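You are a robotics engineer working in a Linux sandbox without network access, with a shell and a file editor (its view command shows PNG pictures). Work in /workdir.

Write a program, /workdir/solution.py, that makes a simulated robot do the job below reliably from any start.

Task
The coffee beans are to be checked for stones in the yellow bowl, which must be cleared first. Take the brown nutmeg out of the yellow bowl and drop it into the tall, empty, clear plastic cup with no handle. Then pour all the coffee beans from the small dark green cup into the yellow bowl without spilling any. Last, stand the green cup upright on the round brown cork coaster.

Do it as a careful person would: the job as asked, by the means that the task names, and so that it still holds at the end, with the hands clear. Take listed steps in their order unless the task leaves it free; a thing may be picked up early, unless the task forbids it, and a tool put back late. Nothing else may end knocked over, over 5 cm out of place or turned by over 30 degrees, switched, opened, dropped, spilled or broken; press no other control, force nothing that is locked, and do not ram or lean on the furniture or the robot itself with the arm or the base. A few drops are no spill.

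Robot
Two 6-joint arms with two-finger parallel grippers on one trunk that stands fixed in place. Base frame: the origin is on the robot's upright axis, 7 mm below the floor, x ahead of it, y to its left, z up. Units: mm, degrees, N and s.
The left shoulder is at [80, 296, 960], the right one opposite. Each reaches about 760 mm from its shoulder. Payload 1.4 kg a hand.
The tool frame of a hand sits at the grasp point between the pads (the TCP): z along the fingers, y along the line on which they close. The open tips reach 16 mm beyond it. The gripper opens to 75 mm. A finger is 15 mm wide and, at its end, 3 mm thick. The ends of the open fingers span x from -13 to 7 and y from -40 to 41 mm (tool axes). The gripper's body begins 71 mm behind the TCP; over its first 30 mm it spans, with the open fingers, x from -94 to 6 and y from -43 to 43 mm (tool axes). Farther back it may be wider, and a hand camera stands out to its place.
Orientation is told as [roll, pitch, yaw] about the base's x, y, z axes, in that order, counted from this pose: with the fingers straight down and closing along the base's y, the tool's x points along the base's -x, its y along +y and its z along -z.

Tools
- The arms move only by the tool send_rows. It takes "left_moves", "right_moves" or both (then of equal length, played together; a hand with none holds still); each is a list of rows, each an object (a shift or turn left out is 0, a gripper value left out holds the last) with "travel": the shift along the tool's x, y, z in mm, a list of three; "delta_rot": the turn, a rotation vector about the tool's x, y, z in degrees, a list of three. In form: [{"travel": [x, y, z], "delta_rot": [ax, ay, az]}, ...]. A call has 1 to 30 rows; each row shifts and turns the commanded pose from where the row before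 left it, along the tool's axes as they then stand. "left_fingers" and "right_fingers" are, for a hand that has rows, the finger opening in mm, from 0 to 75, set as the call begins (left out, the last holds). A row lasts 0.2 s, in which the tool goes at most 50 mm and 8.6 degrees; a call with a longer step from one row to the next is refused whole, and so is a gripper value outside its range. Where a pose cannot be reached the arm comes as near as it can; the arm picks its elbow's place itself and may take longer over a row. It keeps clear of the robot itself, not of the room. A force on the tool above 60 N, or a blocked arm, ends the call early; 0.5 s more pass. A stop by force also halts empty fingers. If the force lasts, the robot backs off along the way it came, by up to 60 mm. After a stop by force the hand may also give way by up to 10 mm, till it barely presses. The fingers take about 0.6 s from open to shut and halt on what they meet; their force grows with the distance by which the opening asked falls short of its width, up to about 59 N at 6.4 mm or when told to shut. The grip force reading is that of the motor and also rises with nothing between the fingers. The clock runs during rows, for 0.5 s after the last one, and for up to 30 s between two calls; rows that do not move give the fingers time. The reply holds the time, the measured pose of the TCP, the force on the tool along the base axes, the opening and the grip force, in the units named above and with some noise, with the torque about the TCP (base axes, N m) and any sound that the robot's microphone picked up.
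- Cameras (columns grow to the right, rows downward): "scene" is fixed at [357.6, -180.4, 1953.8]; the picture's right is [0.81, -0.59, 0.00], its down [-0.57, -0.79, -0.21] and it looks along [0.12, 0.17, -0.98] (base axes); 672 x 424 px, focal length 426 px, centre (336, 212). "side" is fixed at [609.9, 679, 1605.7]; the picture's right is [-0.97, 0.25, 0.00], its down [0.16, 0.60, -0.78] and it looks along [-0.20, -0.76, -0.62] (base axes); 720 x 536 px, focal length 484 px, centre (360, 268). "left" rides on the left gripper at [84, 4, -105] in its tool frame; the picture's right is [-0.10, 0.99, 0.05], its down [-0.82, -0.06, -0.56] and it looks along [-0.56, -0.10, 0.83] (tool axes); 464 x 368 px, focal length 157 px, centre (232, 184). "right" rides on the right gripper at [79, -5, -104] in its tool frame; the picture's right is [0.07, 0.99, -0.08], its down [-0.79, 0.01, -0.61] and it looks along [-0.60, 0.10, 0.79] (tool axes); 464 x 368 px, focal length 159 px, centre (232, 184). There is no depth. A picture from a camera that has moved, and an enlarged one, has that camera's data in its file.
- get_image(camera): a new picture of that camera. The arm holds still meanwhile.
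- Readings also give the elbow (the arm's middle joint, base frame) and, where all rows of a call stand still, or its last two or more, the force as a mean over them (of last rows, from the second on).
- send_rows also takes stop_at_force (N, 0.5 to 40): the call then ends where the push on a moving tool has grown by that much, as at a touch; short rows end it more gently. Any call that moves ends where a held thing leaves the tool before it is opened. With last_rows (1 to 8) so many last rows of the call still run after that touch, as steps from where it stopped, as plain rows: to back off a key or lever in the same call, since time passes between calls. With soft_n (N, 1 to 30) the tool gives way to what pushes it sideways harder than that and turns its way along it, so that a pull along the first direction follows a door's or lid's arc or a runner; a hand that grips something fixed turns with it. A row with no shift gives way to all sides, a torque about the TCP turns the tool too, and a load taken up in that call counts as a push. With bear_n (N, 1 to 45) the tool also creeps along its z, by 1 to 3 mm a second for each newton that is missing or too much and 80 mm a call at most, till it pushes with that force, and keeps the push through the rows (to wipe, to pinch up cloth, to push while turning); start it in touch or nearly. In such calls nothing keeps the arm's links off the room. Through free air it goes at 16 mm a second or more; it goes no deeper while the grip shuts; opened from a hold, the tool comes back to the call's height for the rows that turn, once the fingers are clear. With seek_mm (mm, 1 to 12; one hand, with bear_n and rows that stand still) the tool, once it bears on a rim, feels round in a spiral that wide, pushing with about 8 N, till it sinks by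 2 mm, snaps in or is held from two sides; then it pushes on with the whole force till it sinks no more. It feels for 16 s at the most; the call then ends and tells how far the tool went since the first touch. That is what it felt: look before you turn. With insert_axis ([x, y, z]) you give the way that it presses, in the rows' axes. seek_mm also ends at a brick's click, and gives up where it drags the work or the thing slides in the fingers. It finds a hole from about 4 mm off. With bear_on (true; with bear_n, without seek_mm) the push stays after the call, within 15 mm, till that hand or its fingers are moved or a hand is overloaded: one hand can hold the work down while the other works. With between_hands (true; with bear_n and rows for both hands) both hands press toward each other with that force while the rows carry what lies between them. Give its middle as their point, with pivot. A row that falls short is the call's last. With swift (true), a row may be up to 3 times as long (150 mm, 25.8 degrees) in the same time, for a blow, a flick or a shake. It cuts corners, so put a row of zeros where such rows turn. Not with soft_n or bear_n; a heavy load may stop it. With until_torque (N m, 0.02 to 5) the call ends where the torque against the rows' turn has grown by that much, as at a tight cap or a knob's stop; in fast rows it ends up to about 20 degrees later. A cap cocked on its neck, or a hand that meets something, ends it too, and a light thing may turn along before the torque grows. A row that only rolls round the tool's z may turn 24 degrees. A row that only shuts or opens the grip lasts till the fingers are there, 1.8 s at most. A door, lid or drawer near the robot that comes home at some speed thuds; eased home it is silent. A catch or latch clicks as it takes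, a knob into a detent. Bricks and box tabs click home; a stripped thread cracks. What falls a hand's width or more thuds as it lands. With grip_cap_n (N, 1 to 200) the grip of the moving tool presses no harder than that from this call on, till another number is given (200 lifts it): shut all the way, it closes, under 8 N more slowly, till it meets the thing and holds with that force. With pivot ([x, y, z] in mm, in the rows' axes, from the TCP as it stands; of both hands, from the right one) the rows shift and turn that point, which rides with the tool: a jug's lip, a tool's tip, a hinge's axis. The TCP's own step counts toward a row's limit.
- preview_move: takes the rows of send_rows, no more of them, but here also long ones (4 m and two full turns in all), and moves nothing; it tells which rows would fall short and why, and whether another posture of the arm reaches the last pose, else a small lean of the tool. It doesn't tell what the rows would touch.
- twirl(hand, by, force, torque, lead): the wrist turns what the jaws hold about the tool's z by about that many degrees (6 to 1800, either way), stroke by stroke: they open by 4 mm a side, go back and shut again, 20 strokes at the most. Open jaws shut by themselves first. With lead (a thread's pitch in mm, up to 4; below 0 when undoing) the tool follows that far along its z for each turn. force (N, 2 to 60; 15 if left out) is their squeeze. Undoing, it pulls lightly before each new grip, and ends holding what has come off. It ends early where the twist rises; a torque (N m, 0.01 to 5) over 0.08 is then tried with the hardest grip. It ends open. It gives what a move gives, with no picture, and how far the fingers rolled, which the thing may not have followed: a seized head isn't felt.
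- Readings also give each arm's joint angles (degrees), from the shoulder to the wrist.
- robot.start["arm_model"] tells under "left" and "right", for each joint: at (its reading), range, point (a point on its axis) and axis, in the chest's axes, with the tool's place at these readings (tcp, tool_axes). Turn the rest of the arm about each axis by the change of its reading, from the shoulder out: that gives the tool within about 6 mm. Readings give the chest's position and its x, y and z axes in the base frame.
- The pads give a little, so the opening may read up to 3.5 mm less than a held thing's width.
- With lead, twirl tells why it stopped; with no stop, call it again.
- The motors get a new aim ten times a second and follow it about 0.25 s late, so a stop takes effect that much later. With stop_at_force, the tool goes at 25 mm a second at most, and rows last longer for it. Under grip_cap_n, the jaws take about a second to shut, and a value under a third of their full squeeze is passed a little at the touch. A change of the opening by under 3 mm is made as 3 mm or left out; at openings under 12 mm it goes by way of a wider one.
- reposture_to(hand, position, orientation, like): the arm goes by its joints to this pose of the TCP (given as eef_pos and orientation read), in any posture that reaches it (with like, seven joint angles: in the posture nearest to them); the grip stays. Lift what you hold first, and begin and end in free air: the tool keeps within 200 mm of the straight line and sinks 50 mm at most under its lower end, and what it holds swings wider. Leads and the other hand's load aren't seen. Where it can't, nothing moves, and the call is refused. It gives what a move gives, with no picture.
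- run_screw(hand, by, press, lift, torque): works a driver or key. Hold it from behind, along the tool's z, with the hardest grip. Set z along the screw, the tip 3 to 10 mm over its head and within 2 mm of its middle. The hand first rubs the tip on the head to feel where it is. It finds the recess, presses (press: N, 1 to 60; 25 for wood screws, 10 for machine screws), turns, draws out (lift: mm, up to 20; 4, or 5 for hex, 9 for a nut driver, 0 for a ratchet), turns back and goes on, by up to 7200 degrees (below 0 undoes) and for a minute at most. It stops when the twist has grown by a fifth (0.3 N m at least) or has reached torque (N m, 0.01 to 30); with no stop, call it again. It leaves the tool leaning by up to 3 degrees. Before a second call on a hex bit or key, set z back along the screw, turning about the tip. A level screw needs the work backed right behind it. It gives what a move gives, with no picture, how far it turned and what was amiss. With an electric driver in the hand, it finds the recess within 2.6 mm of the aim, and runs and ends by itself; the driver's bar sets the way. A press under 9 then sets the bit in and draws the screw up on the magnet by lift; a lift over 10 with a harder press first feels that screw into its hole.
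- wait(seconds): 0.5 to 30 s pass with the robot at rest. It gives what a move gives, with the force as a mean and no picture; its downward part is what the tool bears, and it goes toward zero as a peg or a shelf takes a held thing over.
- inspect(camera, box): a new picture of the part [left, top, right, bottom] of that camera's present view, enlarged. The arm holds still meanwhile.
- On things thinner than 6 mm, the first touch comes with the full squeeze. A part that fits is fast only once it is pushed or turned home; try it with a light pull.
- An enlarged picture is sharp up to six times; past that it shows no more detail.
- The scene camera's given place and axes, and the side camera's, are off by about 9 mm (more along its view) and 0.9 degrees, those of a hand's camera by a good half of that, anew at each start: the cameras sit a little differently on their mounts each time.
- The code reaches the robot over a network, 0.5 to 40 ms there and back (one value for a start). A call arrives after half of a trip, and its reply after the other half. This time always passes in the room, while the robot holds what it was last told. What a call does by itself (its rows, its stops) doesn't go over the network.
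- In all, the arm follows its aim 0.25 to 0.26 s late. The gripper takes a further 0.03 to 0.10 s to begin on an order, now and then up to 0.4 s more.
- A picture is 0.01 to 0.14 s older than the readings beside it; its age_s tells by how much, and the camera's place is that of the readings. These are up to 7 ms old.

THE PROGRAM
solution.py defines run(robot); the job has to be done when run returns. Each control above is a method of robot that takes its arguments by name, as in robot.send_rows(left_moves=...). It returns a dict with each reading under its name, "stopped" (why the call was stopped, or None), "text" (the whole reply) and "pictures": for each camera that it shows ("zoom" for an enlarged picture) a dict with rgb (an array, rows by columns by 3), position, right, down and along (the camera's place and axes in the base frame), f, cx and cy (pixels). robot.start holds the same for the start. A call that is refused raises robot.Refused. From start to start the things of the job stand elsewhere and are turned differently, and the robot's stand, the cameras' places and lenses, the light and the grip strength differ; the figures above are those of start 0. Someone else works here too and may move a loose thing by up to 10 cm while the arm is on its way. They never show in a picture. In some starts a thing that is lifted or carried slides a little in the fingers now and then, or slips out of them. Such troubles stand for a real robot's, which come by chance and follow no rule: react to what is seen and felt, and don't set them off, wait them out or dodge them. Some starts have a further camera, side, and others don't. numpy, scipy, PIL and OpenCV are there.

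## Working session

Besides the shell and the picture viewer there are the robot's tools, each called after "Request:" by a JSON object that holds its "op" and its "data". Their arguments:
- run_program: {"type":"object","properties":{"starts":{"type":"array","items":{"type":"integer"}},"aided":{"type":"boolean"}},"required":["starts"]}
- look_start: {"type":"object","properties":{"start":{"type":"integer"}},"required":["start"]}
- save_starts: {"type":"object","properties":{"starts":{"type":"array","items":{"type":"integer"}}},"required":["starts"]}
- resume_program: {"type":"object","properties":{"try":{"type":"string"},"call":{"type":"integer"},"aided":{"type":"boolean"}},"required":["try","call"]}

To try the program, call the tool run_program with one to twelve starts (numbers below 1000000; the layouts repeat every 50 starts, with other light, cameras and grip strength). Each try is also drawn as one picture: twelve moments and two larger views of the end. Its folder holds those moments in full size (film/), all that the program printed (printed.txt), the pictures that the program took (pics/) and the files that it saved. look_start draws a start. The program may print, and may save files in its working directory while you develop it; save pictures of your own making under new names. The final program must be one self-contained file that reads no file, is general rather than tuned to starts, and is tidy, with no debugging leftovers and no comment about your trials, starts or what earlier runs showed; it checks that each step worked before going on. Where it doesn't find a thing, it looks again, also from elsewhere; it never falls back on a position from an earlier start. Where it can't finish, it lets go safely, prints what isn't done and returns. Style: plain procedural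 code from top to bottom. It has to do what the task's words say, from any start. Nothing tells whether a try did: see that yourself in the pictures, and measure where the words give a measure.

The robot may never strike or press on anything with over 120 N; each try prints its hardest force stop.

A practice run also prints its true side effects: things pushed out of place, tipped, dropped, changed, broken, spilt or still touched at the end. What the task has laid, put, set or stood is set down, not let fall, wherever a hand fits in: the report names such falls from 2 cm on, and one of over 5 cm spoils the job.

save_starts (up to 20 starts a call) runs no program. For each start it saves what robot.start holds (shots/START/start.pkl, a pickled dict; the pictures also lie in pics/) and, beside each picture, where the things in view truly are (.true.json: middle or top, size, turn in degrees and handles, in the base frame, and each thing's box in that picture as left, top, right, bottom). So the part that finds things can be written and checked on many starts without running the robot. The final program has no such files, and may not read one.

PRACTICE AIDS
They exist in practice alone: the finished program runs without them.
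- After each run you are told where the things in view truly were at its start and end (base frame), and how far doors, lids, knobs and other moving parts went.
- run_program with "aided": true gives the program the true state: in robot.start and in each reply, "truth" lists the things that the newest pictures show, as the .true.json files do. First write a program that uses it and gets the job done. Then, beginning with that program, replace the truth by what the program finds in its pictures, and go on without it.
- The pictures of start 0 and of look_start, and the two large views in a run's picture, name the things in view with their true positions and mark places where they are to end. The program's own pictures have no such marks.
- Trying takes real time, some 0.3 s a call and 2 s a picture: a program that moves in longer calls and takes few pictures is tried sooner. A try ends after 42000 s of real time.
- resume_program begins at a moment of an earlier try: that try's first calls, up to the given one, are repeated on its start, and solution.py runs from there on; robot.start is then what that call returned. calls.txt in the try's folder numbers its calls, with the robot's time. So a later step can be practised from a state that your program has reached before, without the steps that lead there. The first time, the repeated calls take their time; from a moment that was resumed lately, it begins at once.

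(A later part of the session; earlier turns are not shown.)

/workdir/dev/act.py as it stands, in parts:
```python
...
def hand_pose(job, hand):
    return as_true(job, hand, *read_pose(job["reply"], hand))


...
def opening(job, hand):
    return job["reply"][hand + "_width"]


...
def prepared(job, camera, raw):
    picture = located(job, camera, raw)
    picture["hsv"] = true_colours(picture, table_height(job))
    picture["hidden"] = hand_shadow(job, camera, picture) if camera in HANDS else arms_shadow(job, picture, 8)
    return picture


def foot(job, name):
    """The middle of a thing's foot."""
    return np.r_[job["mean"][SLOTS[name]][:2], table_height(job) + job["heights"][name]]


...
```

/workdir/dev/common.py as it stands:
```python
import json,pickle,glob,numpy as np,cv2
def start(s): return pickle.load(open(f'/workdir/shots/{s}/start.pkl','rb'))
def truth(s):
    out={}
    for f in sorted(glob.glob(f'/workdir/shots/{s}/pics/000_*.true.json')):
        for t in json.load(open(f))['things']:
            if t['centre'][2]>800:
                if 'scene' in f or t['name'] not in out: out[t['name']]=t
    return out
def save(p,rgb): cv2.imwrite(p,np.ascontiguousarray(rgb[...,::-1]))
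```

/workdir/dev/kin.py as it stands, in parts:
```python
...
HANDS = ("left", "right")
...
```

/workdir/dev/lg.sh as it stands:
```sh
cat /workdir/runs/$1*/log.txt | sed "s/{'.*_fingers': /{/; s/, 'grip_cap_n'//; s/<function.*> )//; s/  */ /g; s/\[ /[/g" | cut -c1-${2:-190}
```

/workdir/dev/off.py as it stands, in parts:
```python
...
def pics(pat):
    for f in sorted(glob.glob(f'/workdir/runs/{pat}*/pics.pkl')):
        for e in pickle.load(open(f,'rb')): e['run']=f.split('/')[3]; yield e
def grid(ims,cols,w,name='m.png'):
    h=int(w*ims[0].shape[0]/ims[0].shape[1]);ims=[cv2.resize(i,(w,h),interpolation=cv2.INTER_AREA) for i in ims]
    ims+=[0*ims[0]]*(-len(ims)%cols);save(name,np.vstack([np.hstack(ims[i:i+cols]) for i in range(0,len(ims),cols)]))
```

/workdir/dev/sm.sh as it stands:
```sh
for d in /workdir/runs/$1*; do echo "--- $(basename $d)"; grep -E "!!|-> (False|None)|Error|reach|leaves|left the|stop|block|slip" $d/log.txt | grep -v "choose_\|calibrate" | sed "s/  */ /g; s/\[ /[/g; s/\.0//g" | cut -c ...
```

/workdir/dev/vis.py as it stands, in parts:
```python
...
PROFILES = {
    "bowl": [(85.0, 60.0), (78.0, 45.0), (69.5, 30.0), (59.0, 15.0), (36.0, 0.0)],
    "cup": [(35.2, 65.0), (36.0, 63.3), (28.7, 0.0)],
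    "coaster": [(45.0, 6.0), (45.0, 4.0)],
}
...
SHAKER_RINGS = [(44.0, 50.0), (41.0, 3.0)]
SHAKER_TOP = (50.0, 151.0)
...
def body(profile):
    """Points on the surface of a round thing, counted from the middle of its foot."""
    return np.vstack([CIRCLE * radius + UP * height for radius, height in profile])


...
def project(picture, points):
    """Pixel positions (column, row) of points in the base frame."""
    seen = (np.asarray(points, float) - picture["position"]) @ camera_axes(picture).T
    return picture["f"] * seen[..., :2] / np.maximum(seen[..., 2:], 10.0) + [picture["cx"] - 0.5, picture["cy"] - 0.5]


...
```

Request:
{"op": "run_program", "data": {"starts": [100,104,136,149,108,131], "aided": true}}

```text
start 100: the program ran to its end; ended at 152 s after 120 calls; force stops 0; side effects: none; picture: runs/010_start100/film.png
truly, at the start (base frame, mm): nutmeg middle [557.0, -72.0, 901.0], turned -86.0 degrees; shaker cup middle [544.0, -274.0, 962.0], turned -107.0 degrees; coffee bean cup middle [514.0, 162.0, 920.0], turned -68.0 degrees; yellow bowl middle [557.0, -72.0, 918.0], turned -86.0 degrees; coaster middle [652.0, 246.0, 890.0], turned 74.0 degrees; tall glass middle [437.0, 216.0, 655.0], turned -17.0 degrees; tall glass middle [427.0, 128.0, 655.0], turned 3.0 degrees; glass middle [465.0, -254.0, 635.0], turned 94.0 degrees; ramekin middle [445.0, -357.0, 610.0], turned -78.0 degrees; glass middle [413.0, -164.0, 635.0], turned 107.0 degrees; plate middle [474.0, 422.0, 675.0], turned -45.0 degrees; plate middle [474.0, 422.0, 669.0], turned 44.0 degrees; plate middle [474.0, 422.0, 663.0], turned -120.0 degrees; coffee tin middle [519.0, 497.0, 933.0], turned -69.0 degrees; plate middle [474.0, 422.0, 657.0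], turned -22.0 degrees; plate middle [473.0, 422.0, 651.0], turned 131.0 degrees
truly, at the end (base frame, mm): nutmeg middle [566.0, -270.0, 902.0], turned -80.0 degrees; shaker cup middle [544.0, -274.0, 962.0], turned -107.0 degrees; coffee bean cup middle [651.0, 241.0, 926.0], turned -58.0 degrees; yellow bowl middle [559.0, -70.0, 918.0], turned -86.0 degrees; coaster middle [652.0, 246.0, 890.0], turned 74.0 degrees; microwave door middle [308.0, -617.0, 1113.0], turned to 0.0 degrees (shut 0.0, open 100.0); coffee tin middle [519.0, 497.0, 933.0], turned -69.0 degrees; microwave stop button middle [80.0, -616.0, 1022.0], slid to -0.0 (shut 0.0, open 2.0); microwave start button middle [36.0, -619.0, 1022.0], slid to -0.0 (shut 0.0, open 2.0)
truly, parts that move: microwave door turns from 0 (shut) to 100 (open) degrees: 0 at the start, 0 to 0 on the way, 0 at the end; microwave stop button slides from 0 (shut) to 2 (open) mm: -0 at the start, -0 to -0 on the way, -0 at the end; microwave start button slides from 0 (shut) to 2 (open) mm: -0 at the start, -0 to -0 on the way, -0 at the end; milk frother switch slides from 0 (shut) to 16 (open) mm: 0 at the start, 0 to 0 on the way, 0 at the end; coffee maker switch slides from 0 (shut) to 16 (open) mm: 0 at the start, 0 to 0 on the way, 0 at the end

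start 104: the program ran to its end; ended at 197 s after 153 calls; force stops 0; side effects: none; picture: runs/010_start104/film.png
truly, at the start (base frame, mm): nutmeg middle [531.0, -273.0, 898.0], turned -95.0 degrees; shaker cup middle [443.0, -544.0, 960.0], turned 28.0 degrees; coffee bean cup middle [622.0, -125.0, 918.0], turned -61.0 degrees; yellow bowl middle [531.0, -273.0, 916.0], turned -95.0 degrees; coaster middle [642.0, -15.0, 888.0], turned -138.0 degrees; coffee tin middle [583.0, 295.0, 930.0], turned -78.0 degrees; plate middle [520.0, 153.0, 672.0], turned -54.0 degrees; plate middle [519.0, 153.0, 667.0], turned 35.0 degrees; ramekin middle [370.0, -612.0, 608.0], turned -87.0 degrees; plate middle [519.0, 153.0, 661.0], turned -129.0 degrees; glass middle [404.0, -492.0, 633.0], turned 105.0 degrees; plate middle [520.0, 153.0, 655.0], turned -31.0 degrees; plate middle [519.0, 153.0, 649.0], turned 122.0 degrees; plate middle [520.0, 153.0, 644.0], turned -106.0 degrees; plate middle [520.0, 153.0, 638.0], turned 4.0 degrees; plate middle [519.0, 153.0, 632.0], turned -151.0 degrees
truly, at the end (base frame, mm): nutmeg middle [451.0, -546.0, 900.0], turned -124.0 degrees; shaker cup middle [443.0, -544.0, 960.0], turned 28.0 degrees; coffee bean cup middle [642.0, -22.0, 924.0], turned -36.0 degrees; yellow bowl middle [532.0, -277.0, 916.0], turned -96.0 degrees; coaster middle [642.0, -15.0, 888.0], turned -138.0 degrees; coffee tin middle [583.0, 295.0, 930.0], turned -78.0 degrees
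truly, parts that move: microwave door turns from 0 (shut) to 100 (open) degrees: 0 at the start, 0 to 0 on the way, 0 at the end; milk frother switch slides from 0 (shut) to 16 (open) mm: 0 at the start, 0 to 0 on the way, 0 at the end; coffee maker switch slides from 0 (shut) to 16 (open) mm: 0 at the start, 0 to 0 on the way, 0 at the end

start 136: the program ran to its end; ended at 61 s after 53 calls; force stops 0; side effects: none; picture: runs/010_start136/film.png
truly, at the start (base frame, mm): nutmeg middle [568.0, -198.0, 895.0], turned -96.0 degrees; shaker cup middle [526.0, -451.0, 956.0], turned -16.0 degrees; coffee bean cup middle [717.0, -36.0, 914.0], turned 173.0 degrees; yellow bowl middle [568.0, -198.0, 912.0], turned -96.0 degrees; coaster middle [578.0, 148.0, 884.0], turned 58.0 degrees; glass middle [423.0, -337.0, 629.0], turned 83.0 degrees; glass middle [445.0, -242.0, 629.0], turned 108.0 degrees; ramekin middle [408.0, -453.0, 604.0], turned -88.0 degrees; coffee tin middle [631.0, 369.0, 927.0], turned -79.0 degrees; plate middle [575.0, 309.0, 669.0], turned -56.0 degrees; tall glass middle [538.0, -361.0, 649.0], turned -177.0 degrees; plate middle [574.0, 309.0, 663.0], turned 34.0 degrees; glass middle [472.0, -154.0, 629.0], turned 61.0 degrees; plate middle [574.0, 309.0, 657.0], turned -130.0 degrees; plate middle [574.0, 309.0, 651.0], turned -32.0 degrees; plate middle [574.0, 309.0, 645.0], turned 121.0 degrees
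truly, at the end (base frame, mm): nutmeg middle [503.0, -450.0, 895.0], turned -101.0 degrees; shaker cup middle [526.0, -451.0, 956.0], turned -16.0 degrees; coffee bean cup middle [717.0, -36.0, 914.0], turned 173.0 degrees; yellow bowl middle [568.0, -198.0, 912.0], turned -96.0 degrees; coaster middle [578.0, 148.0, 884.0], turned 58.0 degrees; microwave door middle [227.0, -685.0, 1107.0], turned to 0.0 degrees (shut 0.0, open 100.0); coffee tin middle [631.0, 369.0, 927.0], turned -79.0 degrees
truly, parts that move: milk frother switch slides from 0 (shut) to 16 (open) mm: 0 at the start, 0 to 0 on the way, 0 at the end; microwave door turns from 0 (shut) to 100 (open) degrees: 0 at the start, 0 to 0 on the way, 0 at the end; milk frother whisk turns from 0 (shut) to 360 (open) degrees: 0 at the start, 0 to 0 on the way, 0 at the end; coffee maker switch slides from 0 (shut) to 16 (open) mm: 0 at the start, 0 to 0 on the way, 0 at the end
Not done

start 149: the program ran to its end; ended at 224 s after 214 calls; force stops 0; side effects: none; picture: runs/010_start149/film.png
truly, at the start (base frame, mm): nutmeg middle [617.0, -140.0, 885.0], turned -85.0 degrees; shaker cup middle [631.0, -369.0, 946.0], turned 91.0 degrees; coffee bean cup middle [671.0, -5.0, 904.0], turned -166.0 degrees; yellow bowl middle [617.0, -140.0, 902.0], turned -85.0 degrees; coaster middle [715.0, 340.0, 874.0], turned 174.0 degrees; coffee tin middle [569.0, 428.0, 916.0], turned -68.0 degrees; glass middle [510.0, -273.0, 619.0], turned 149.0 degrees; glass middle [477.0, -162.0, 619.0], turned 80.0 degrees; plate middle [522.0, 399.0, 658.0], turned -44.0 degrees; plate middle [522.0, 399.0, 653.0], turned 45.0 degrees; ramekin middle [519.0, -409.0, 594.0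], turned -52.0 degrees; tall glass middle [489.0, 193.0, 639.0], turned -16.0 degrees; plate middle [522.0, 399.0, 647.0], turned -119.0 degrees; plate middle [522.0, 400.0, 641.0], turned -20.0 degrees; tall glass middle [621.0, -257.0, 639.0], turned -138.0 degrees; plate middle [521.0, 399.0, 635.0], turned 132.0 degrees
truly, at the end (base frame, mm): nutmeg middle [642.0, -368.0, 885.0], turned -81.0 degrees; shaker cup middle [627.0, -364.0, 946.0], turned 90.0 degrees; coffee bean cup middle [710.0, 320.0, 910.0], turned -124.0 degrees; yellow bowl middle [640.0, -126.0, 902.0], turned -86.0 degrees; coaster middle [718.0, 341.0, 874.0], turned 174.0 degrees; microwave door middle [375.0, -643.0, 1097.0], turned to 0.0 degrees (shut 0.0, open 100.0); coffee tin middle [569.0, 428.0, 916.0], turned -68.0 degrees; microwave stop button middle [147.0, -645.0, 1005.0], slid to -0.0 (shut 0.0, open 2.0)
truly, parts that move: milk frother switch slides from 0 (shut) to 16 (open) mm: 0 at the start, 0 to 0 on the way, 0 at the end; microwave door turns from 0 (shut) to 100 (open) degrees: 0 at the start, 0 to 0 on the way, 0 at the end; milk frother whisk turns from 0 (shut) to 360 (open) degrees: 0 at the start, 0 to 0 on the way, 0 at the end; coffee maker switch slides from 0 (shut) to 16 (open) mm: 0 at the start, 0 to 0 on the way, 0 at the end; coffee maker lid turns from 0 (shut) to 110 (open) degrees: 105 at the start, 105 to 105 on the way, 105 at the end; microwave time dial turns from 0 (shut) to 330 (open) degrees: -0 at the start, -0 to -0 on the way, -0 at the end; microwave stop button slides from 0 (shut) to 2 (open) mm: -0 at the start, -0 to -0 on the way, -0 at the end; microwave start button slides from 0 (shut) to 2 (open) mm: -0 at the start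, -0 to -0 on the way, -0 at the end
Not done

start 108: the program ran to its end; ended at 162 s after 131 calls; force stops 0; side effects: red towel is still touched; picture: runs/010_start108/film.png
truly, at the start (base frame, mm): nutmeg middle [665.0, -63.0, 902.0], turned -85.0 degrees; shaker cup middle [593.0, -253.0, 963.0], turned 29.0 degrees; coffee bean cup middle [650.0, 112.0, 921.0], turned -111.0 degrees; yellow bowl middle [665.0, -63.0, 919.0], turned -85.0 degrees; coaster middle [624.0, 235.0, 891.0], turned -20.0 degrees; tall glass middle [539.0, 238.0, 656.0], turned -16.0 degrees; coffee tin middle [617.0, 504.0, 934.0], turned -68.0 degrees; glass middle [547.0, -225.0, 636.0], turned 152.0 degrees; plate middle [572.0, 445.0, 676.0], turned -44.0 degrees; ramekin middle [557.0, -335.0, 611.0], turned -77.0 degrees; plate middle [571.0, 445.0, 670.0], turned 45.0 degrees; plate middle [571.0, 444.0, 664.0], turned -119.0 degrees; tall glass middle [553.0, 152.0, 656.0], turned 36.0 degrees; plate middle [572.0, 445.0, 658.0], turned -20.0 degrees; plate middle [571.0, 444.0, 652.0], turned 132.0 degrees; plate middle [572.0, 445.0, 647.0], turned -96.0 degrees
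truly, at the end (base frame, mm): nutmeg middle [590.0, -247.0, 902.0], turned -97.0 degrees; shaker cup middle [592.0, -253.0, 963.0], turned 28.0 degrees; coffee bean cup middle [624.0, 235.0, 927.0], turned -108.0 degrees; yellow bowl middle [665.0, -63.0, 919.0], turned -85.0 degrees; coaster middle [624.0, 235.0, 891.0], turned -20.0 degrees; microwave door middle [425.0, -598.0, 1114.0], turned to 0.0 degrees (shut 0.0, open 100.0); coffee tin middle [617.0, 504.0, 934.0], turned -68.0 degrees
truly, parts that move: microwave door turns from 0 (shut) to 100 (open) degrees: 0 at the start, 0 to 0 on the way, 0 at the end; milk frother switch slides from 0 (shut) to 16 (open) mm: 0 at the start, 0 to 0 on the way, 0 at the end; milk frother whisk turns from 0 (shut) to 360 (open) degrees: 0 at the start, 0 to 0 on the way, 0 at the end; coffee maker switch slides from 0 (shut) to 16 (open) mm: 0 at the start, 0 to 0 on the way, 0 at the end

start 131: the program ran to its end; ended at 197 s after 159 calls; force stops 0; side effects: none; picture: runs/010_start131/film.png
truly, at the start (base frame, mm): nutmeg middle [546.0, -141.0, 883.0], turned -95.0 degrees; shaker cup middle [522.0, -391.0, 946.0], turned -158.0 degrees; coffee bean cup middle [666.0, 59.0, 903.0], turned 72.0 degrees; yellow bowl middle [546.0, -141.0, 901.0], turned -95.0 degrees; coaster middle [702.0, 200.0, 874.0], turned 72.0 degrees; coffee tin middle [597.0, 427.0, 916.0], turned -78.0 degrees; plate middle [580.0, 328.0, 658.0], turned -54.0 degrees; plate middle [580.0, 328.0, 653.0], turned 35.0 degrees; tall glass middle [467.0, 172.0, 638.0], turned 16.0 degrees; plate middle [580.0, 328.0, 646.0], turned -129.0 degrees; plate middle [580.0, 328.0, 640.0], turned -30.0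 degrees; glass middle [443.0, -327.0, 618.0], turned 93.0 degrees; plate middle [579.0, 328.0, 634.0], turned 123.0 degrees; plate middle [580.0, 328.0, 629.0], turned -106.0 degrees; plate middle [580.0, 328.0, 623.0], turned 4.0 degrees; plate middle [579.0, 328.0, 618.0], turned -151.0 degrees
truly, at the end (base frame, mm): nutmeg middle [538.0, -390.0, 884.0], turned 166.0 degrees; shaker cup middle [522.0, -391.0, 946.0], turned -158.0 degrees; coffee bean cup middle [695.0, 194.0, 909.0], turned 81.0 degrees; yellow bowl middle [550.0, -147.0, 901.0], turned -97.0 degrees; coaster middle [718.0, 198.0, 874.0], turned 72.0 degrees; microwave door middle [256.0, -673.0, 1096.0], turned to 0.0 degrees (shut 0.0, open 100.0); coffee tin middle [597.0, 427.0, 916.0], turned -78.0 degrees; microwave time dial middle [10.0, -626.0, 1101.0], turned to -0.0 degrees (shut 0.0, open 330.0); microwave stop button middle [31.0, -637.0, 1005.0], slid to -0.0 (shut 0.0, open 2.0); microwave start button middle [-13.0, -633.0, 1005.0], slid to -0.0 (shut 0.0, open 2.0)
truly, parts that move: microwave door turns from 0 (shut) to 100 (open) degrees: 0 at the start, 0 to 0 on the way, 0 at the end; microwave time dial turns from 0 (shut) to 330 (open) degrees: -0 at the start, -0 to -0 on the way, -0 at the end; microwave stop button slides from 0 (shut) to 2 (open) mm: -0 at the start, -0 to -0 on the way, -0 at the end; milk frother switch slides from 0 (shut) to 16 (open) mm: 0 at the start, 0 to 0 on the way, 0 at the end; coffee maker switch slides from 0 (shut) to 16 (open) mm: 0 at the start, 0 to 0 on the way, 0 at the end; microwave start button slides from 0 (shut) to 2 (open) mm: -0 at the start, -0 to -0 on the way, -0 at the end
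```

```bash
cd /workdir/dev; sh sm.sh 010
```

```text
--- 010_start100
--- 010_start104
 !! moved yellow bowl [532, -273, 916] [532, -277, 916]
--- 010_start108
#1 l t2 n15 [393 296 1005] e [123 -4 -95] q [0 25 68 88 90 0] F 3 w 74.9 ['left hand out of reach, approached as far as the arm can: row 5 (row 5: joint 4 at its end (1 is at the shoulder); short by 1
#2 r t3 n15 [397 -298 1009] e [127 2 -91] q [0 25 67 87 90 0] F 2 w 74.9 ['right hand out of reach, approached as far as the arm can: row 5 (row 5: joint 4 at its end (1 is at the shoulder); short by 
--- 010_start131
#1 l t2 n15 [403 300 1011] e [133 0 -89] q [0 25 66 86 90 0] F 5 w 74.9 ['left hand out of reach, approached as far as the arm can: row 5 (row 5: joint 4 at its end (1 is at the shoulder); short by 15
 !! moved yellow bowl [546, -141, 901] [550, -140, 901]
 !! moved yellow bowl [552, -139, 901] [553, -143, 901]
 !! moved coffee bean cup [584, 118, 903] [582, 120, 903]
 !! moved yellow bowl [553, -143, 901] [550, -146, 901]
 !! moved coffee bean cup [483, 44, 903] [479, 46, 903]
 !! moved coaster [702, 200, 874] [713, 198, 874]
 !! moved coaster [713, 198, 874] [717, 198, 874]
--- 010_start136
 == approach (right,cup,f) -> None 0.5s
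 == take_cup (right,[45. 0. 30.9 -0.9 0. -0.4]) -> False 0.5s
 == pour_beans () -> False 8.5s
--- 010_start149
#2 r t4 n15 [405 -298 1011] e [135 1 -89] q [0 25 66 86 90 0] F 0 w 75.1 ['right hand out of reach, approached as far as the arm can: row 5 (row 5: joint 4 at its end (1 is at the shoulder); short by 
 !! moved yellow bowl [617, -140, 902] [626, -138, 902]
 !! moved yellow bowl [626, -138, 902] [627, -129, 902]
 !! moved shaker cup [631, -369, 946] [629, -367, 946]
 !! moved coffee bean cup [510, -10, 904] [507, -9, 904]
 !! moved yellow bowl [628, -130, 902] [635, -130, 902]
 !! moved yellow bowl [635, -130, 902] [640, -126, 902]
 !! moved coaster [715, 340, 874] [719, 340, 874]
 !! moved coffee bean cup [717, 318, 910] [710, 320, 910]
 == find (coaster) -> None 3s
```

```bash
cd /workdir/dev; head -1 ../runs/010_start108/log.txt | cut -c80-; sh lg.sh 010_start149 170 | grep -v "== travel\|== find\|measure_" | sed -n '/== survey/,/== pour /p' | sed 's/ z 8.*err//; s/x[01]\.[0-9]*//g'; python3 - <<'E'
exec(open('off.py').read())
print(sorted({(int(start(s)['right_eef_pos'][0]//20*20),int(start(s)['right_eef_pos'][2]//20*20)) for s in range(50)}))
print([int(start(s)['right_joint angles'][1]) for s in range(50)])
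import glob
f=sorted(glob.glob('/workdir/runs/010_start108/film/*'))
ims=[start(8)['pictures']['side']['rgb'],start(8)['pictures']['scene']['rgb']]+[cv2.imread(x)[...,::-1] for x in (f[0],f[11])]
grid(ims,2,640)
E
```

```text
 ['left hand out of reach, approached as far as the arm can: row 5 (row 5: joint 4 at its end (1 is at the shoulder); short by 19.0 mm and 0.0 degrees)'] 
 == survey () -> True 3.0s
#26 LOOK scene bowl(0.98)[3.5 -9. ] cup(1.00)[10.4 -9.7] [-0.3 0.4 0. -0.2 0. 4.1] [14]
#27 LOOK scene nutmeg(0.66)[3.8 -8.6] bowl(0.97)[4.2 -7.8] [-0.3 0.4 0. -0.3 0. 4.4] [3]
#28 r t24 n2 [406 -299 1011] e [0 -1 0] q [0 25 66 86 90 0] F 0 w 50.0 50 
#29 r t27 n13 [580 -160 1004] e [-8 -3 -5] q [15 48 35 66 92 5] F 8 w 50.0 
#30 LOOK scene bowl(1.03)[1.1 -7.3] cup(0.97)[8. -8.] [-0.2 0.5 0. -0.3 0. 5.1] [14]
#31 LOOK right nutmeg(0.79)[5.9 0.1] bowl(0.91)[6.1 0.3] [-1.3 3.9 -0.2 -4.1 -5.4 -0.5] [9]
#32 r t29 n3 [606 -142 1005] e [-7 -4 -5] q [16 49 35 58 93 5] F 8 w 50.0 
#33 LOOK scene bowl(0.65)[5.1 0.4] cup(0.93)[11.2 -0.8] [-0.1 0.5 0.1 2.1 2.9 5.8] [14]
#34 LOOK right nutmeg(0.69)[4.3 -0. ] bowl(0.95)[4.3 0.6] cup(0.59)[10.2 0.4] [-1.7 4. -0.4 -3.8 -6.5 -2.7] [12]
 == approach (right,nutmeg,f) -> {cost:14.14,goal:([616.9 -140.9 899.8],arr),start:([597.6 -146.4 1009.8],arr)} 1.4s
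#35 r t30 n4 [612 -138 921] e [-9 -4 -6] q [17 48 54 41 92 5] F 4 w 50.0 
 !! moved yellow bowl [617.0, -140.0, 902.0] [626.0, -138.0, 902.0]
#36 r t32 n3 [614 -137 903] e [-7 -3 1] q [17 48 59 36 92 5] F 6 w 50.0 
 !! moved yellow bowl [626.0, -138.0, 902.0] [627.0, -129.0, 902.0]
#37 r t34 n5 [617 -137 903] e [-4 -3 1] q [17 48 60 35 93 5] F 7 w 23.8 0 
#38 r t36 n8 [595 -143 1017] e [-6 -3 -1] q [17 47 34 62 92 5] F 5 w 23.8 
 == take_nutmeg (right,2.72) -> True 1.5s
#39 LOOK scene shaker(0.51)[-3. 1.2] [-0. 0.5 0.2 1.8 2.6 6.3] [1]
#40 r t40 n14 [620 -360 1079] e [-6 1 -3] q [-5 30 58 38 94 5] F 1 w 23.8 
#41 LOOK scene bowl(1.09)[4.9 -0.1] [-0. 0.5 0.2 1.8 2.5 6.1] [38, 4, 0, 0]
#42 LOOK right [-1.7 4. -0.4 -3.9 -6.3 -2.6] []
#43 LOOK scene bowl(1.09)[4.8 0. ] [-0. 0.5 0.2 1.9 2.5 6. ] [3]
#44 LOOK scene shaker(0.45)[-3. -0.3] bowl(0.98)[4.3 -0.4] cup(0.97)[10.3 -1.1] coaster(0.97)[16.6 -5.3] [-0.1 0.5 0.2 1.7 2.7 6.1] [2
 == approach (right,shaker,f) -> {cost:14.83,goal:([621.7 -367.9 1028.9],arr),start:([621.7 -367.9 1078.9],arr)} 1.7s
#45 r t42 n1 [621 -360 1065] e [-5 1 -18] q [-6 29 62 34 94 5] F 9 w 23.8 
#46 r t43 n1 [622 -361 1090] e [-4 0 -6] q [-6 29 58 37 94 5] F 8 w 23.8 
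 !! moved shaker cup [631.0, -369.0, 946.0] [629.0, -367.0, 946.0]
#47 r t45 n6 [621 -361 1022] e [-4 0 -9] q [-6 27 77 20 94 5] F 11 w 23.8 
#48 r t47 n4 [623 -362 1024] e [-3 -1 -7] q [-6 27 78 20 94 5] F 5 w 41.8 41.8 ['heard: thud'] 
#49 r t48 n4 [621 -361 1084] e [-5 0 -3] q [-6 28 61 34 94 5] F 6 w 41.8 
 == drop_nutmeg (right) -> True 2.1s
#50 r t53 n20 [269 -302 1106] e [-1 -3 6] q [0 -19 91 83 90 0] F 3 w 41.8 
#51 LOOK scene shaker(0.58)[0.6 -1.9] [-0.1 0.5 0.2 1.7 2.7 5.8] [4]
#52 LOOK right [-1.7 4.1 -0.5 -3.7 -6.7 -2.5] []
 == nutmeg_in_shaker (right) -> True 0.3s
 == clear_bowl () -> True 4.4s
#53 LOOK scene bowl(0.98)[3.5 -1. ] cup(1.00)[9.9 -0.9] [-0.1 0.5 0.2 2.2 3. 6.1] [15]
#54 LOOK scene cup(0.83)[7.3 -2.1] bowl(1.01)[5.2 -0.5] [-0.1 0.4 0.2 1.4 2.7 5. ] [20]
 == choose_grip (((100.79,left,[-31.2 0. 38. 0.7 0. -0.7]),(95.96,right,[-31.2 0. 38. 0.7 0. -0.7]))) -> None 0.0s
 == choose_grip (list14) -> (63.70,left,[45. 0. 30.9 -0.9 0. -0.4]) 0.0s
 == choose_stopover (left,[45. 0. 30.9 -0.9 0. -0.4],((100.79,left,[-31.2 0. 38. 0.7 0. -0.7]),(95.96,right,[-31.2 0. 38. 0.7 0. -0.7]))) -> (158.61,[512. -16. 878.5]) 0.
#55 l t56 n2 [271 300 1099] e [0 0 -1] q [-1 -17 91 84 86 -10] F 2 w 75.1 75 
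#56 l t61 n25 [641 41 995] e [-1 4 3] q [18 45 60 16 62 -15] F 6 w 75.1 
#57 LOOK scene cup(1.00)[9.1 -1.3] bowl(1.05)[4. -0.7] [-0.1 0.5 0.2 2. 2.7 5.3] [17]
#58 LOOK left [0. 0. 0. 0. 0. 0.] []
 == approach (left,cup,f) -> {cost:56.83,goal:([674.4 -0.7 932.5],arr),start:([639.4 34.3 991.6],arr)} 0.5s
#59 l t63 n5 [644 32 960] e [1 2 9] q [20 45 67 6 67 -12] F 4 w 75.1 
#60 LOOK left cup(0.92)[7.5 -4.2] [0.5 3.2 0.6 6.3 11.2 -4.1] [4]
#61 l t64 n2 [636 18 937] e [0 2 -14] q [21 45 73 -2 69 -12] F 5 w 75.1 
#62 l t65 n1 [636 17 954] e [0 2 -14] q [22 44 72 0 69 -12] F 2 w 75.1 
#63 l t65 n1 [636 16 957] e [1 2 -14] q [22 44 71 1 69 -12] F 2 w 75.1 
#64 l t67 n5 [667 -13 944] e [1 2 7] q [23 55 56 3 70 -11] F 11 w 75.1 
#65 LOOK left cup(0.69)[5.8 -3.3] [-1.3 3.6 1.7 8.2 8.3 -7. ] [10]
#66 l t68 n1 [666 -11 942] e [2 0 7] q [23 55 56 4 70 -13] F 1 w 75.1 
#67 l t69 n5 [666 -11 942] e [2 0 7] q [23 55 56 4 70 -13] F 7 w 69.4 0 
#68 l t70 n3 [664 -9 959] e [-2 2 -11] q [23 54 52 10 70 -13] F 10 w 69.4 cuperr[-5 0 -1] tilt 2/2
 == take_cup (left,[45. 0. 30.9 -0.9 0. -0.4]) -> True 0.7s
#70 l t75 n20 [425 35 968] e [-2 3 -12] q [29 4 125 -10 66 -15] F 4 w 67.3 cuperr[-4 3 2] tilt 1/3
#71 LOOK scene bowl(0.99)[2.3 -2.5] [-0.1 0.6 0.2 1.2 1.6 4.8] [3]
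#72 LOOK left [-1.3 3.6 1.7 8.3 8.5 -7. ] []
 == approach (left,bowl,f) -> {cost:111.03,goal:([508.5 -11. 933.3],arr),start:([434.8 40.6 973.3],arr)} 0.6s
#74 l t77 n5 [496 -15 958] e [-4 5 -4] q [30 22 106 -10 68 -15] F 6 w 67.7 cuperr[-2 5 3] tilt 3/1
#75 l t78 n1 [499 -18 961] e [-4 5 -5] q [30 22 104 -9 68 -15] F 5 w 67.7 cuperr[-2 5 2] tilt 3/1
#76 l t80 n6 [500 -17 940] e [-1 2 2] q [30 24 107 -14 68 -15] F 1 w 67.3 cuperr[-3 3 3] tilt 3/1
#77 l t80 n2 [501 -19 941] e [1 0 6] q [30 24 108 -16 68 -15] F 3 w 67.3 cuperr[-3 4 3] tilt 4/0
#78 l t82 n3 [501 -20 940] e [1 0 6] q [30 24 108 -17 68 -15] F 2 w 75.1 75 cuperr[-1 4 1] tilt 0/1
 !! moved coffee bean cup [510.0, -10.0, 904.0] [507.0, -9.0, 904.0]
#79 l t84 n7 [477 16 965] e [2 -2 -2] q [28 15 115 -13 66 -16] F 7 w 75.1 
#80 l t85 n3 [468 25 999] e [-1 0 -8] q [27 10 112 -4 65 -16] F 4 w 75.1 
#81 LOOK left cup(0.95)[9. -5.5] [0.1 4.1 1.7 8.7 7.7 -6.4] [7]
 == set_cup_down ([512. -16. 878.5]) -> True 0.8s
#82 l t90 n22 [271 299 1098] e [1 -1 -2] q [0 -21 95 80 90 0] F 2 w 75.1 
#83 LOOK scene bowl(0.99)[2.2 -2.2] cup(0.98)[6.5 -0.9] [-0.1 0.6 0.3 1.2 1.5 4.1] [6]
#84 LOOK scene cup(0.99)[6.5 -0.8] bowl(0.99)[2.3 -2.3] [-0.1 0.5 0.3 1.2 1.5 3.7] [8]
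 == choose_grip (((93.57,left,[-31.2 0. 38. 0.7 0. -0.7]),(95.95,right,[-31.2 0. 38. 0.7 0. -0.7]))) -> (116.29,left,[-31.2 0. 38. 0.7 0. -0.7]) 0.0s
#85 l t92 n2 [271 299 1098] e [1 -1 -2] q [0 -21 95 80 90 0] F 2 w 75.1 75 
#86 l t99 n28 [506 30 1013] e [1 4 3] q [15 53 38 82 48 95] F 2 w 75.1 
#87 LOOK scene cup(0.98)[6.6 -0.8] bowl(0.98)[2.4 -2.4] [-0.1 0.5 0.3 1.1 1.6 3.6] [8]
#88 LOOK left cup(0.95)[6.1 -0.9] bowl(0.87)[2.4 -2.3] [1.1 6.1 -0.6 7.1 7.5 7.2] [13]
 == approach (left,cup,f) -> {cost:10.03,goal:([514.2 -6. 929.3],arr),start:([515.4 35.9 1003.8],arr)} 0.8s
#89 l t101 n6 [516 22 958] e [0 4 4] q [16 56 44 72 47 92] F 9 w 75.1 
#90 LOOK left cup(0.97)[5.9 -1.1] [1.1 5.7 -0.8 8. 7.7 4.8] [7]
#91 l t102 n1 [516 22 958] e [2 4 2] q [16 56 44 72 47 92] F 8 w 75.1 
#92 l t102 n1 [515 18 959] e [2 3 2] q [16 56 44 72 47 92] F 3 w 75.1 
#93 l t104 n5 [506 -11 917] e [0 3 -6] q [19 56 54 59 47 97] F 2 w 75.1 
#94 LOOK left cup(1.17)[5. -1.2] [1. 5.7 -1.2 10.9 9.2 4.3] [10]
#95 l t105 n1 [502 -14 922] e [0 2 -7] q [20 54 56 59 47 98] F 12 w 75.1 
#96 l t106 n1 [501 -14 923] e [0 2 -9] q [20 54 56 59 47 99] F 3 w 75.1 
#97 l t108 n5 [502 -14 923] e [0 2 -8] q [20 54 56 59 47 99] F 1 w 67.7 0 
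#98 l t109 n3 [501 -12 949] e [-1 2 -9] q [20 54 50 66 47 98] F 5 w 67.7 cuperr[-4 -3 -1] tilt 1/2
 == take_cup (left,[-31.2 0. 38. 0.7 0. -0.7]) -> True 1.0s
#100 l t113 n16 [642 -104 989] e [0 4 -3] q [29 62 37 24 79 109] F 9 w 67.3 cuperr[-7 -2 -19] tilt 45/44
#101 LOOK scene bowl(1.12)[1.7 -2.2] [-0.1 0.6 0.2 1.2 1.6 2.6] [5]
#102 LOOK left bowl(0.92)[2.2 -2. ] [1.1 6.1 -1. 2.6 7.1 -11.3] [14]
 == approach (left,bowl,f) -> {cost:88.86,start:([658.7 -97.2 1000.1],arr),tilts:arr,poses:list91} 1.5s
 !! moved yellow bowl [628.0, -130.0, 902.0] [635.0, -130.0, 902.0]
#104 l t115 n3 [656 -99 1004] e [-1 6 -9] q [30 62 34 26 88 115] F 11 w 67.7 cuperr[-7 -2 -5] tilt 45/44
#105 l t116 n1 [653 -102 1012] e [-1 5 -7] q [30 62 32 28 88 115] F 11 w 67.7 cuperr[-7 -3 -6] tilt 45/45
 !! moved yellow bowl [635.0, -130.0, 902.0] [640.0, -126.0, 902.0]
#106 l t118 n6 [664 -110 994] e [1 5 -25] q [32 61 43 11 96 106] F 18 w 67.3 cuperr[-5 -5 -4] tilt 59/58
#107 l t119 n6 [662 -115 1012] e [0 5 -19] q [34 61 39 11 101 89] F 10 w 67.3 cuperr[-5 -5 -4] tilt 75/73 lip[6 2 87]
#108 l t122 n10 [656 -118 1015] e [0 5 -9] q [35 61 37 13 106 76] F 8 w 67.3 cuperr[-7 -6 -5] tilt 85/84 lip[3 5 84]
#109 l t124 n10 [652 -124 999] e [0 6 -8] q [36 62 39 8 105 59] F 5 w 67.3 cuperr[-5 -3 -3] tilt 96/94 lip[5 7 66]
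#110 l t127 n10 [648 -129 973] e [1 5 -23] q [37 62 45 0 104 43] F 8 w 67.3 cuperr[-2 -2 -1] tilt 105/103 lip[10 2 39]
#111 l t130 n10 [641 -132 979] e [2 4 -25] q [40 60 50 -8 113 31] F 10 w 67.3 cuperr[-1 -3 -2] tilt 115/113 lip[11 0 44]
#112 l t132 n10 [633 -134 992] e [2 2 -23] q [43 60 54 -20 122 18] F 5 w 67.3 cuperr[2 -5 -1] tilt 126/123 lip[13 -2 57]
#113 l t135 n10 [621 -129 1009] e [3 3 -21] q [45 58 64 -40 125 8] F 13 w 67.3 cuperr[3 -9 -1] tilt 136/133 lip[11 1 76]
#114 l t140 n22 [654 -104 1030] e [-2 0 5] q [31 63 28 30 88 115] F 6 w 66.0 cuperr[-15 -13 -8] tilt 46/46
 == pour () -> True 1.7s
[(160, 880), (220, 1020), (240, 1020), (280, 880), (300, 880), (360, 880), (380, 880)]
[7, 7, 8, 7, 5, 1, 7, 7, 26, 7, 1, 8, 8, 7, 1, 8, 7, 1, 1, 1, 26, 7, 8, 1, 7, 1, 7, 7, 7, 8, 7, 7, 7, 7, 7, 7, 8, 1, 7, 1, 8, 7, 1, 7, 7, 7, 7, 7, 7, 26]
```

View /workdir/dev/m.png

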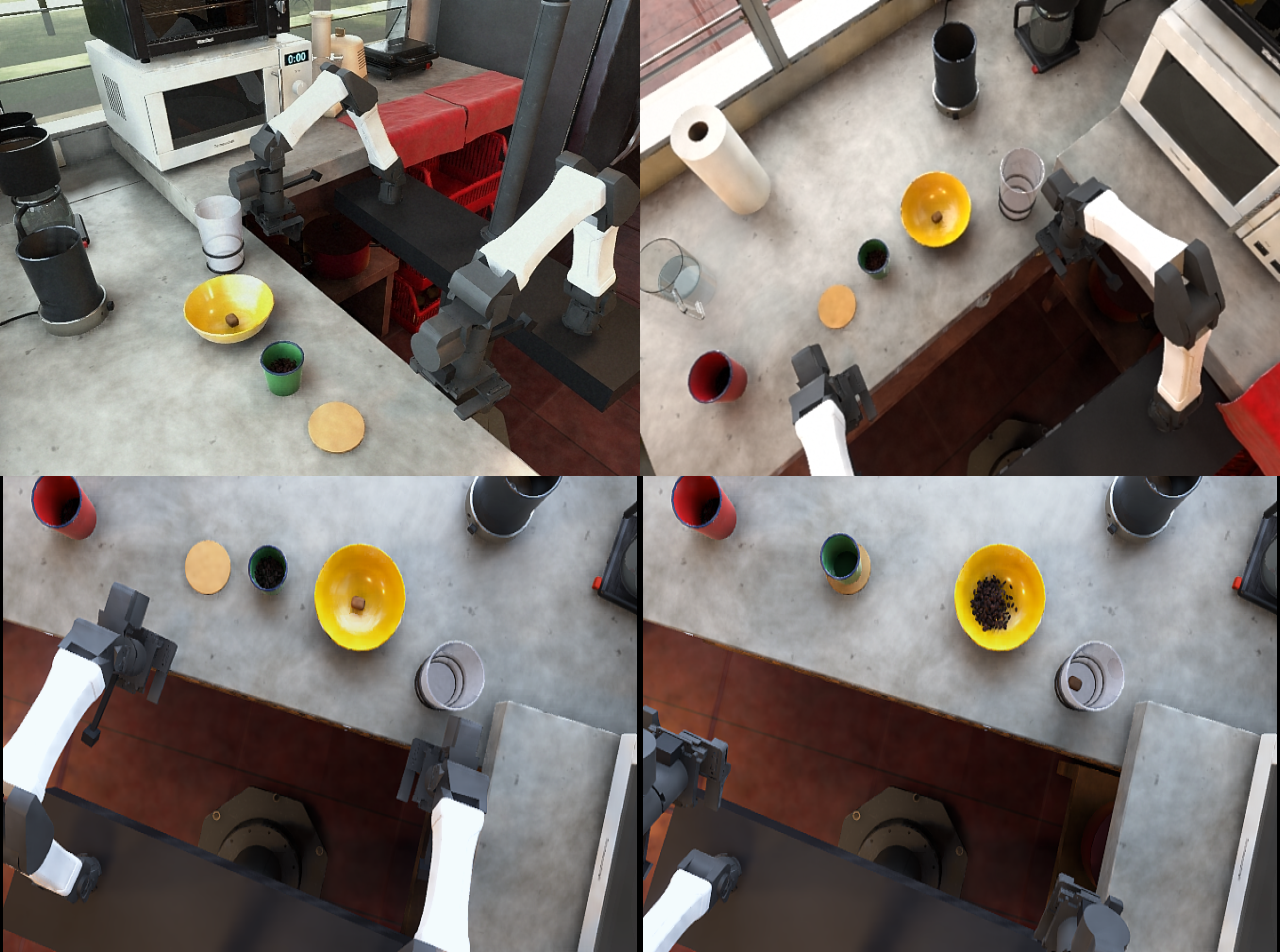

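```bash
cd /workdir/dev; python3 - <<'E'
exec(open('off.py').read())
last={}
for e in pics('0[01][08]'): last[e['run']]=e['job']['mounts']
for k,v in last.items(): print(k,v['left'],v['right'],[l.split('(')[1][0]+l.split('-> ')[1][0] for l in open(f'/workdir/runs/{k}/log.txt') if 'calibrate' in l])
ims=[]
for e in pics('010_start149'):
    if e['n'] in(27,34,42,52,58,65):
        job=e['job'];p=prepared(job,e['cam'],e['pic']);im=p['rgb'].copy()
        for n,pr in list(PROFILES.items())+[('shaker',SHAKER_RINGS+[SHAKER_TOP]),('nutmeg',[(2,9)])]:
            for u in project(p,foot(job,n)+body(pr if n=='shaker' else pr[:1])): cv2.circle(im,tuple(np.clip(u,-999,999).astype(int)),1,(255,0,0))
        if e['cam'] in HANDS:
            t,R=hand_pose(job,e['cam']);w=opening(job,e['cam'])/2+1
            for u in project(p,t+np.array([[7,w,16],[7,-w,16]])@R.T): cv2.circle(im,tuple(u.astype(int)),2,(0,255,0))
        ims.append(im)
grid(ims,3,520)
E
```

```text
008_start13 [ 3.5  0.2 -5.4] [-0.8  1.2 -8.1] ['lF', 'lT', 'rT']
008_start2 [-6.8  1.1  9.9] [ 0.9 -2.6  8.6] ['lT', 'rF', 'rF', 'rT']
010_start100 [ 2.8 -0.6  0.3] [-6.1 -0.3  9. ] ['lF', 'lT', 'rT']
010_start104 [-8.4 -2.   3.4] [-2.6  3.1  1.2] ['lT', 'rF', 'rT']
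010_start108 [ 2.7 -0.2  5.9] [4.8 4.  2.4] ['lT', 'rF', 'rT']
010_start131 [ 2.1 -0.3 -2.2] [-4.4  5.8  5.1] ['lT', 'rT']
010_start136 [-7.5 -1.5  5. ] [-3.3 -0.7 11.1] ['lT', 'rT']
010_start149 [-1.9  1.2  4.5] [-8.3 -0.4  6.3] ['lF', 'lF', 'lT', 'rT']
```

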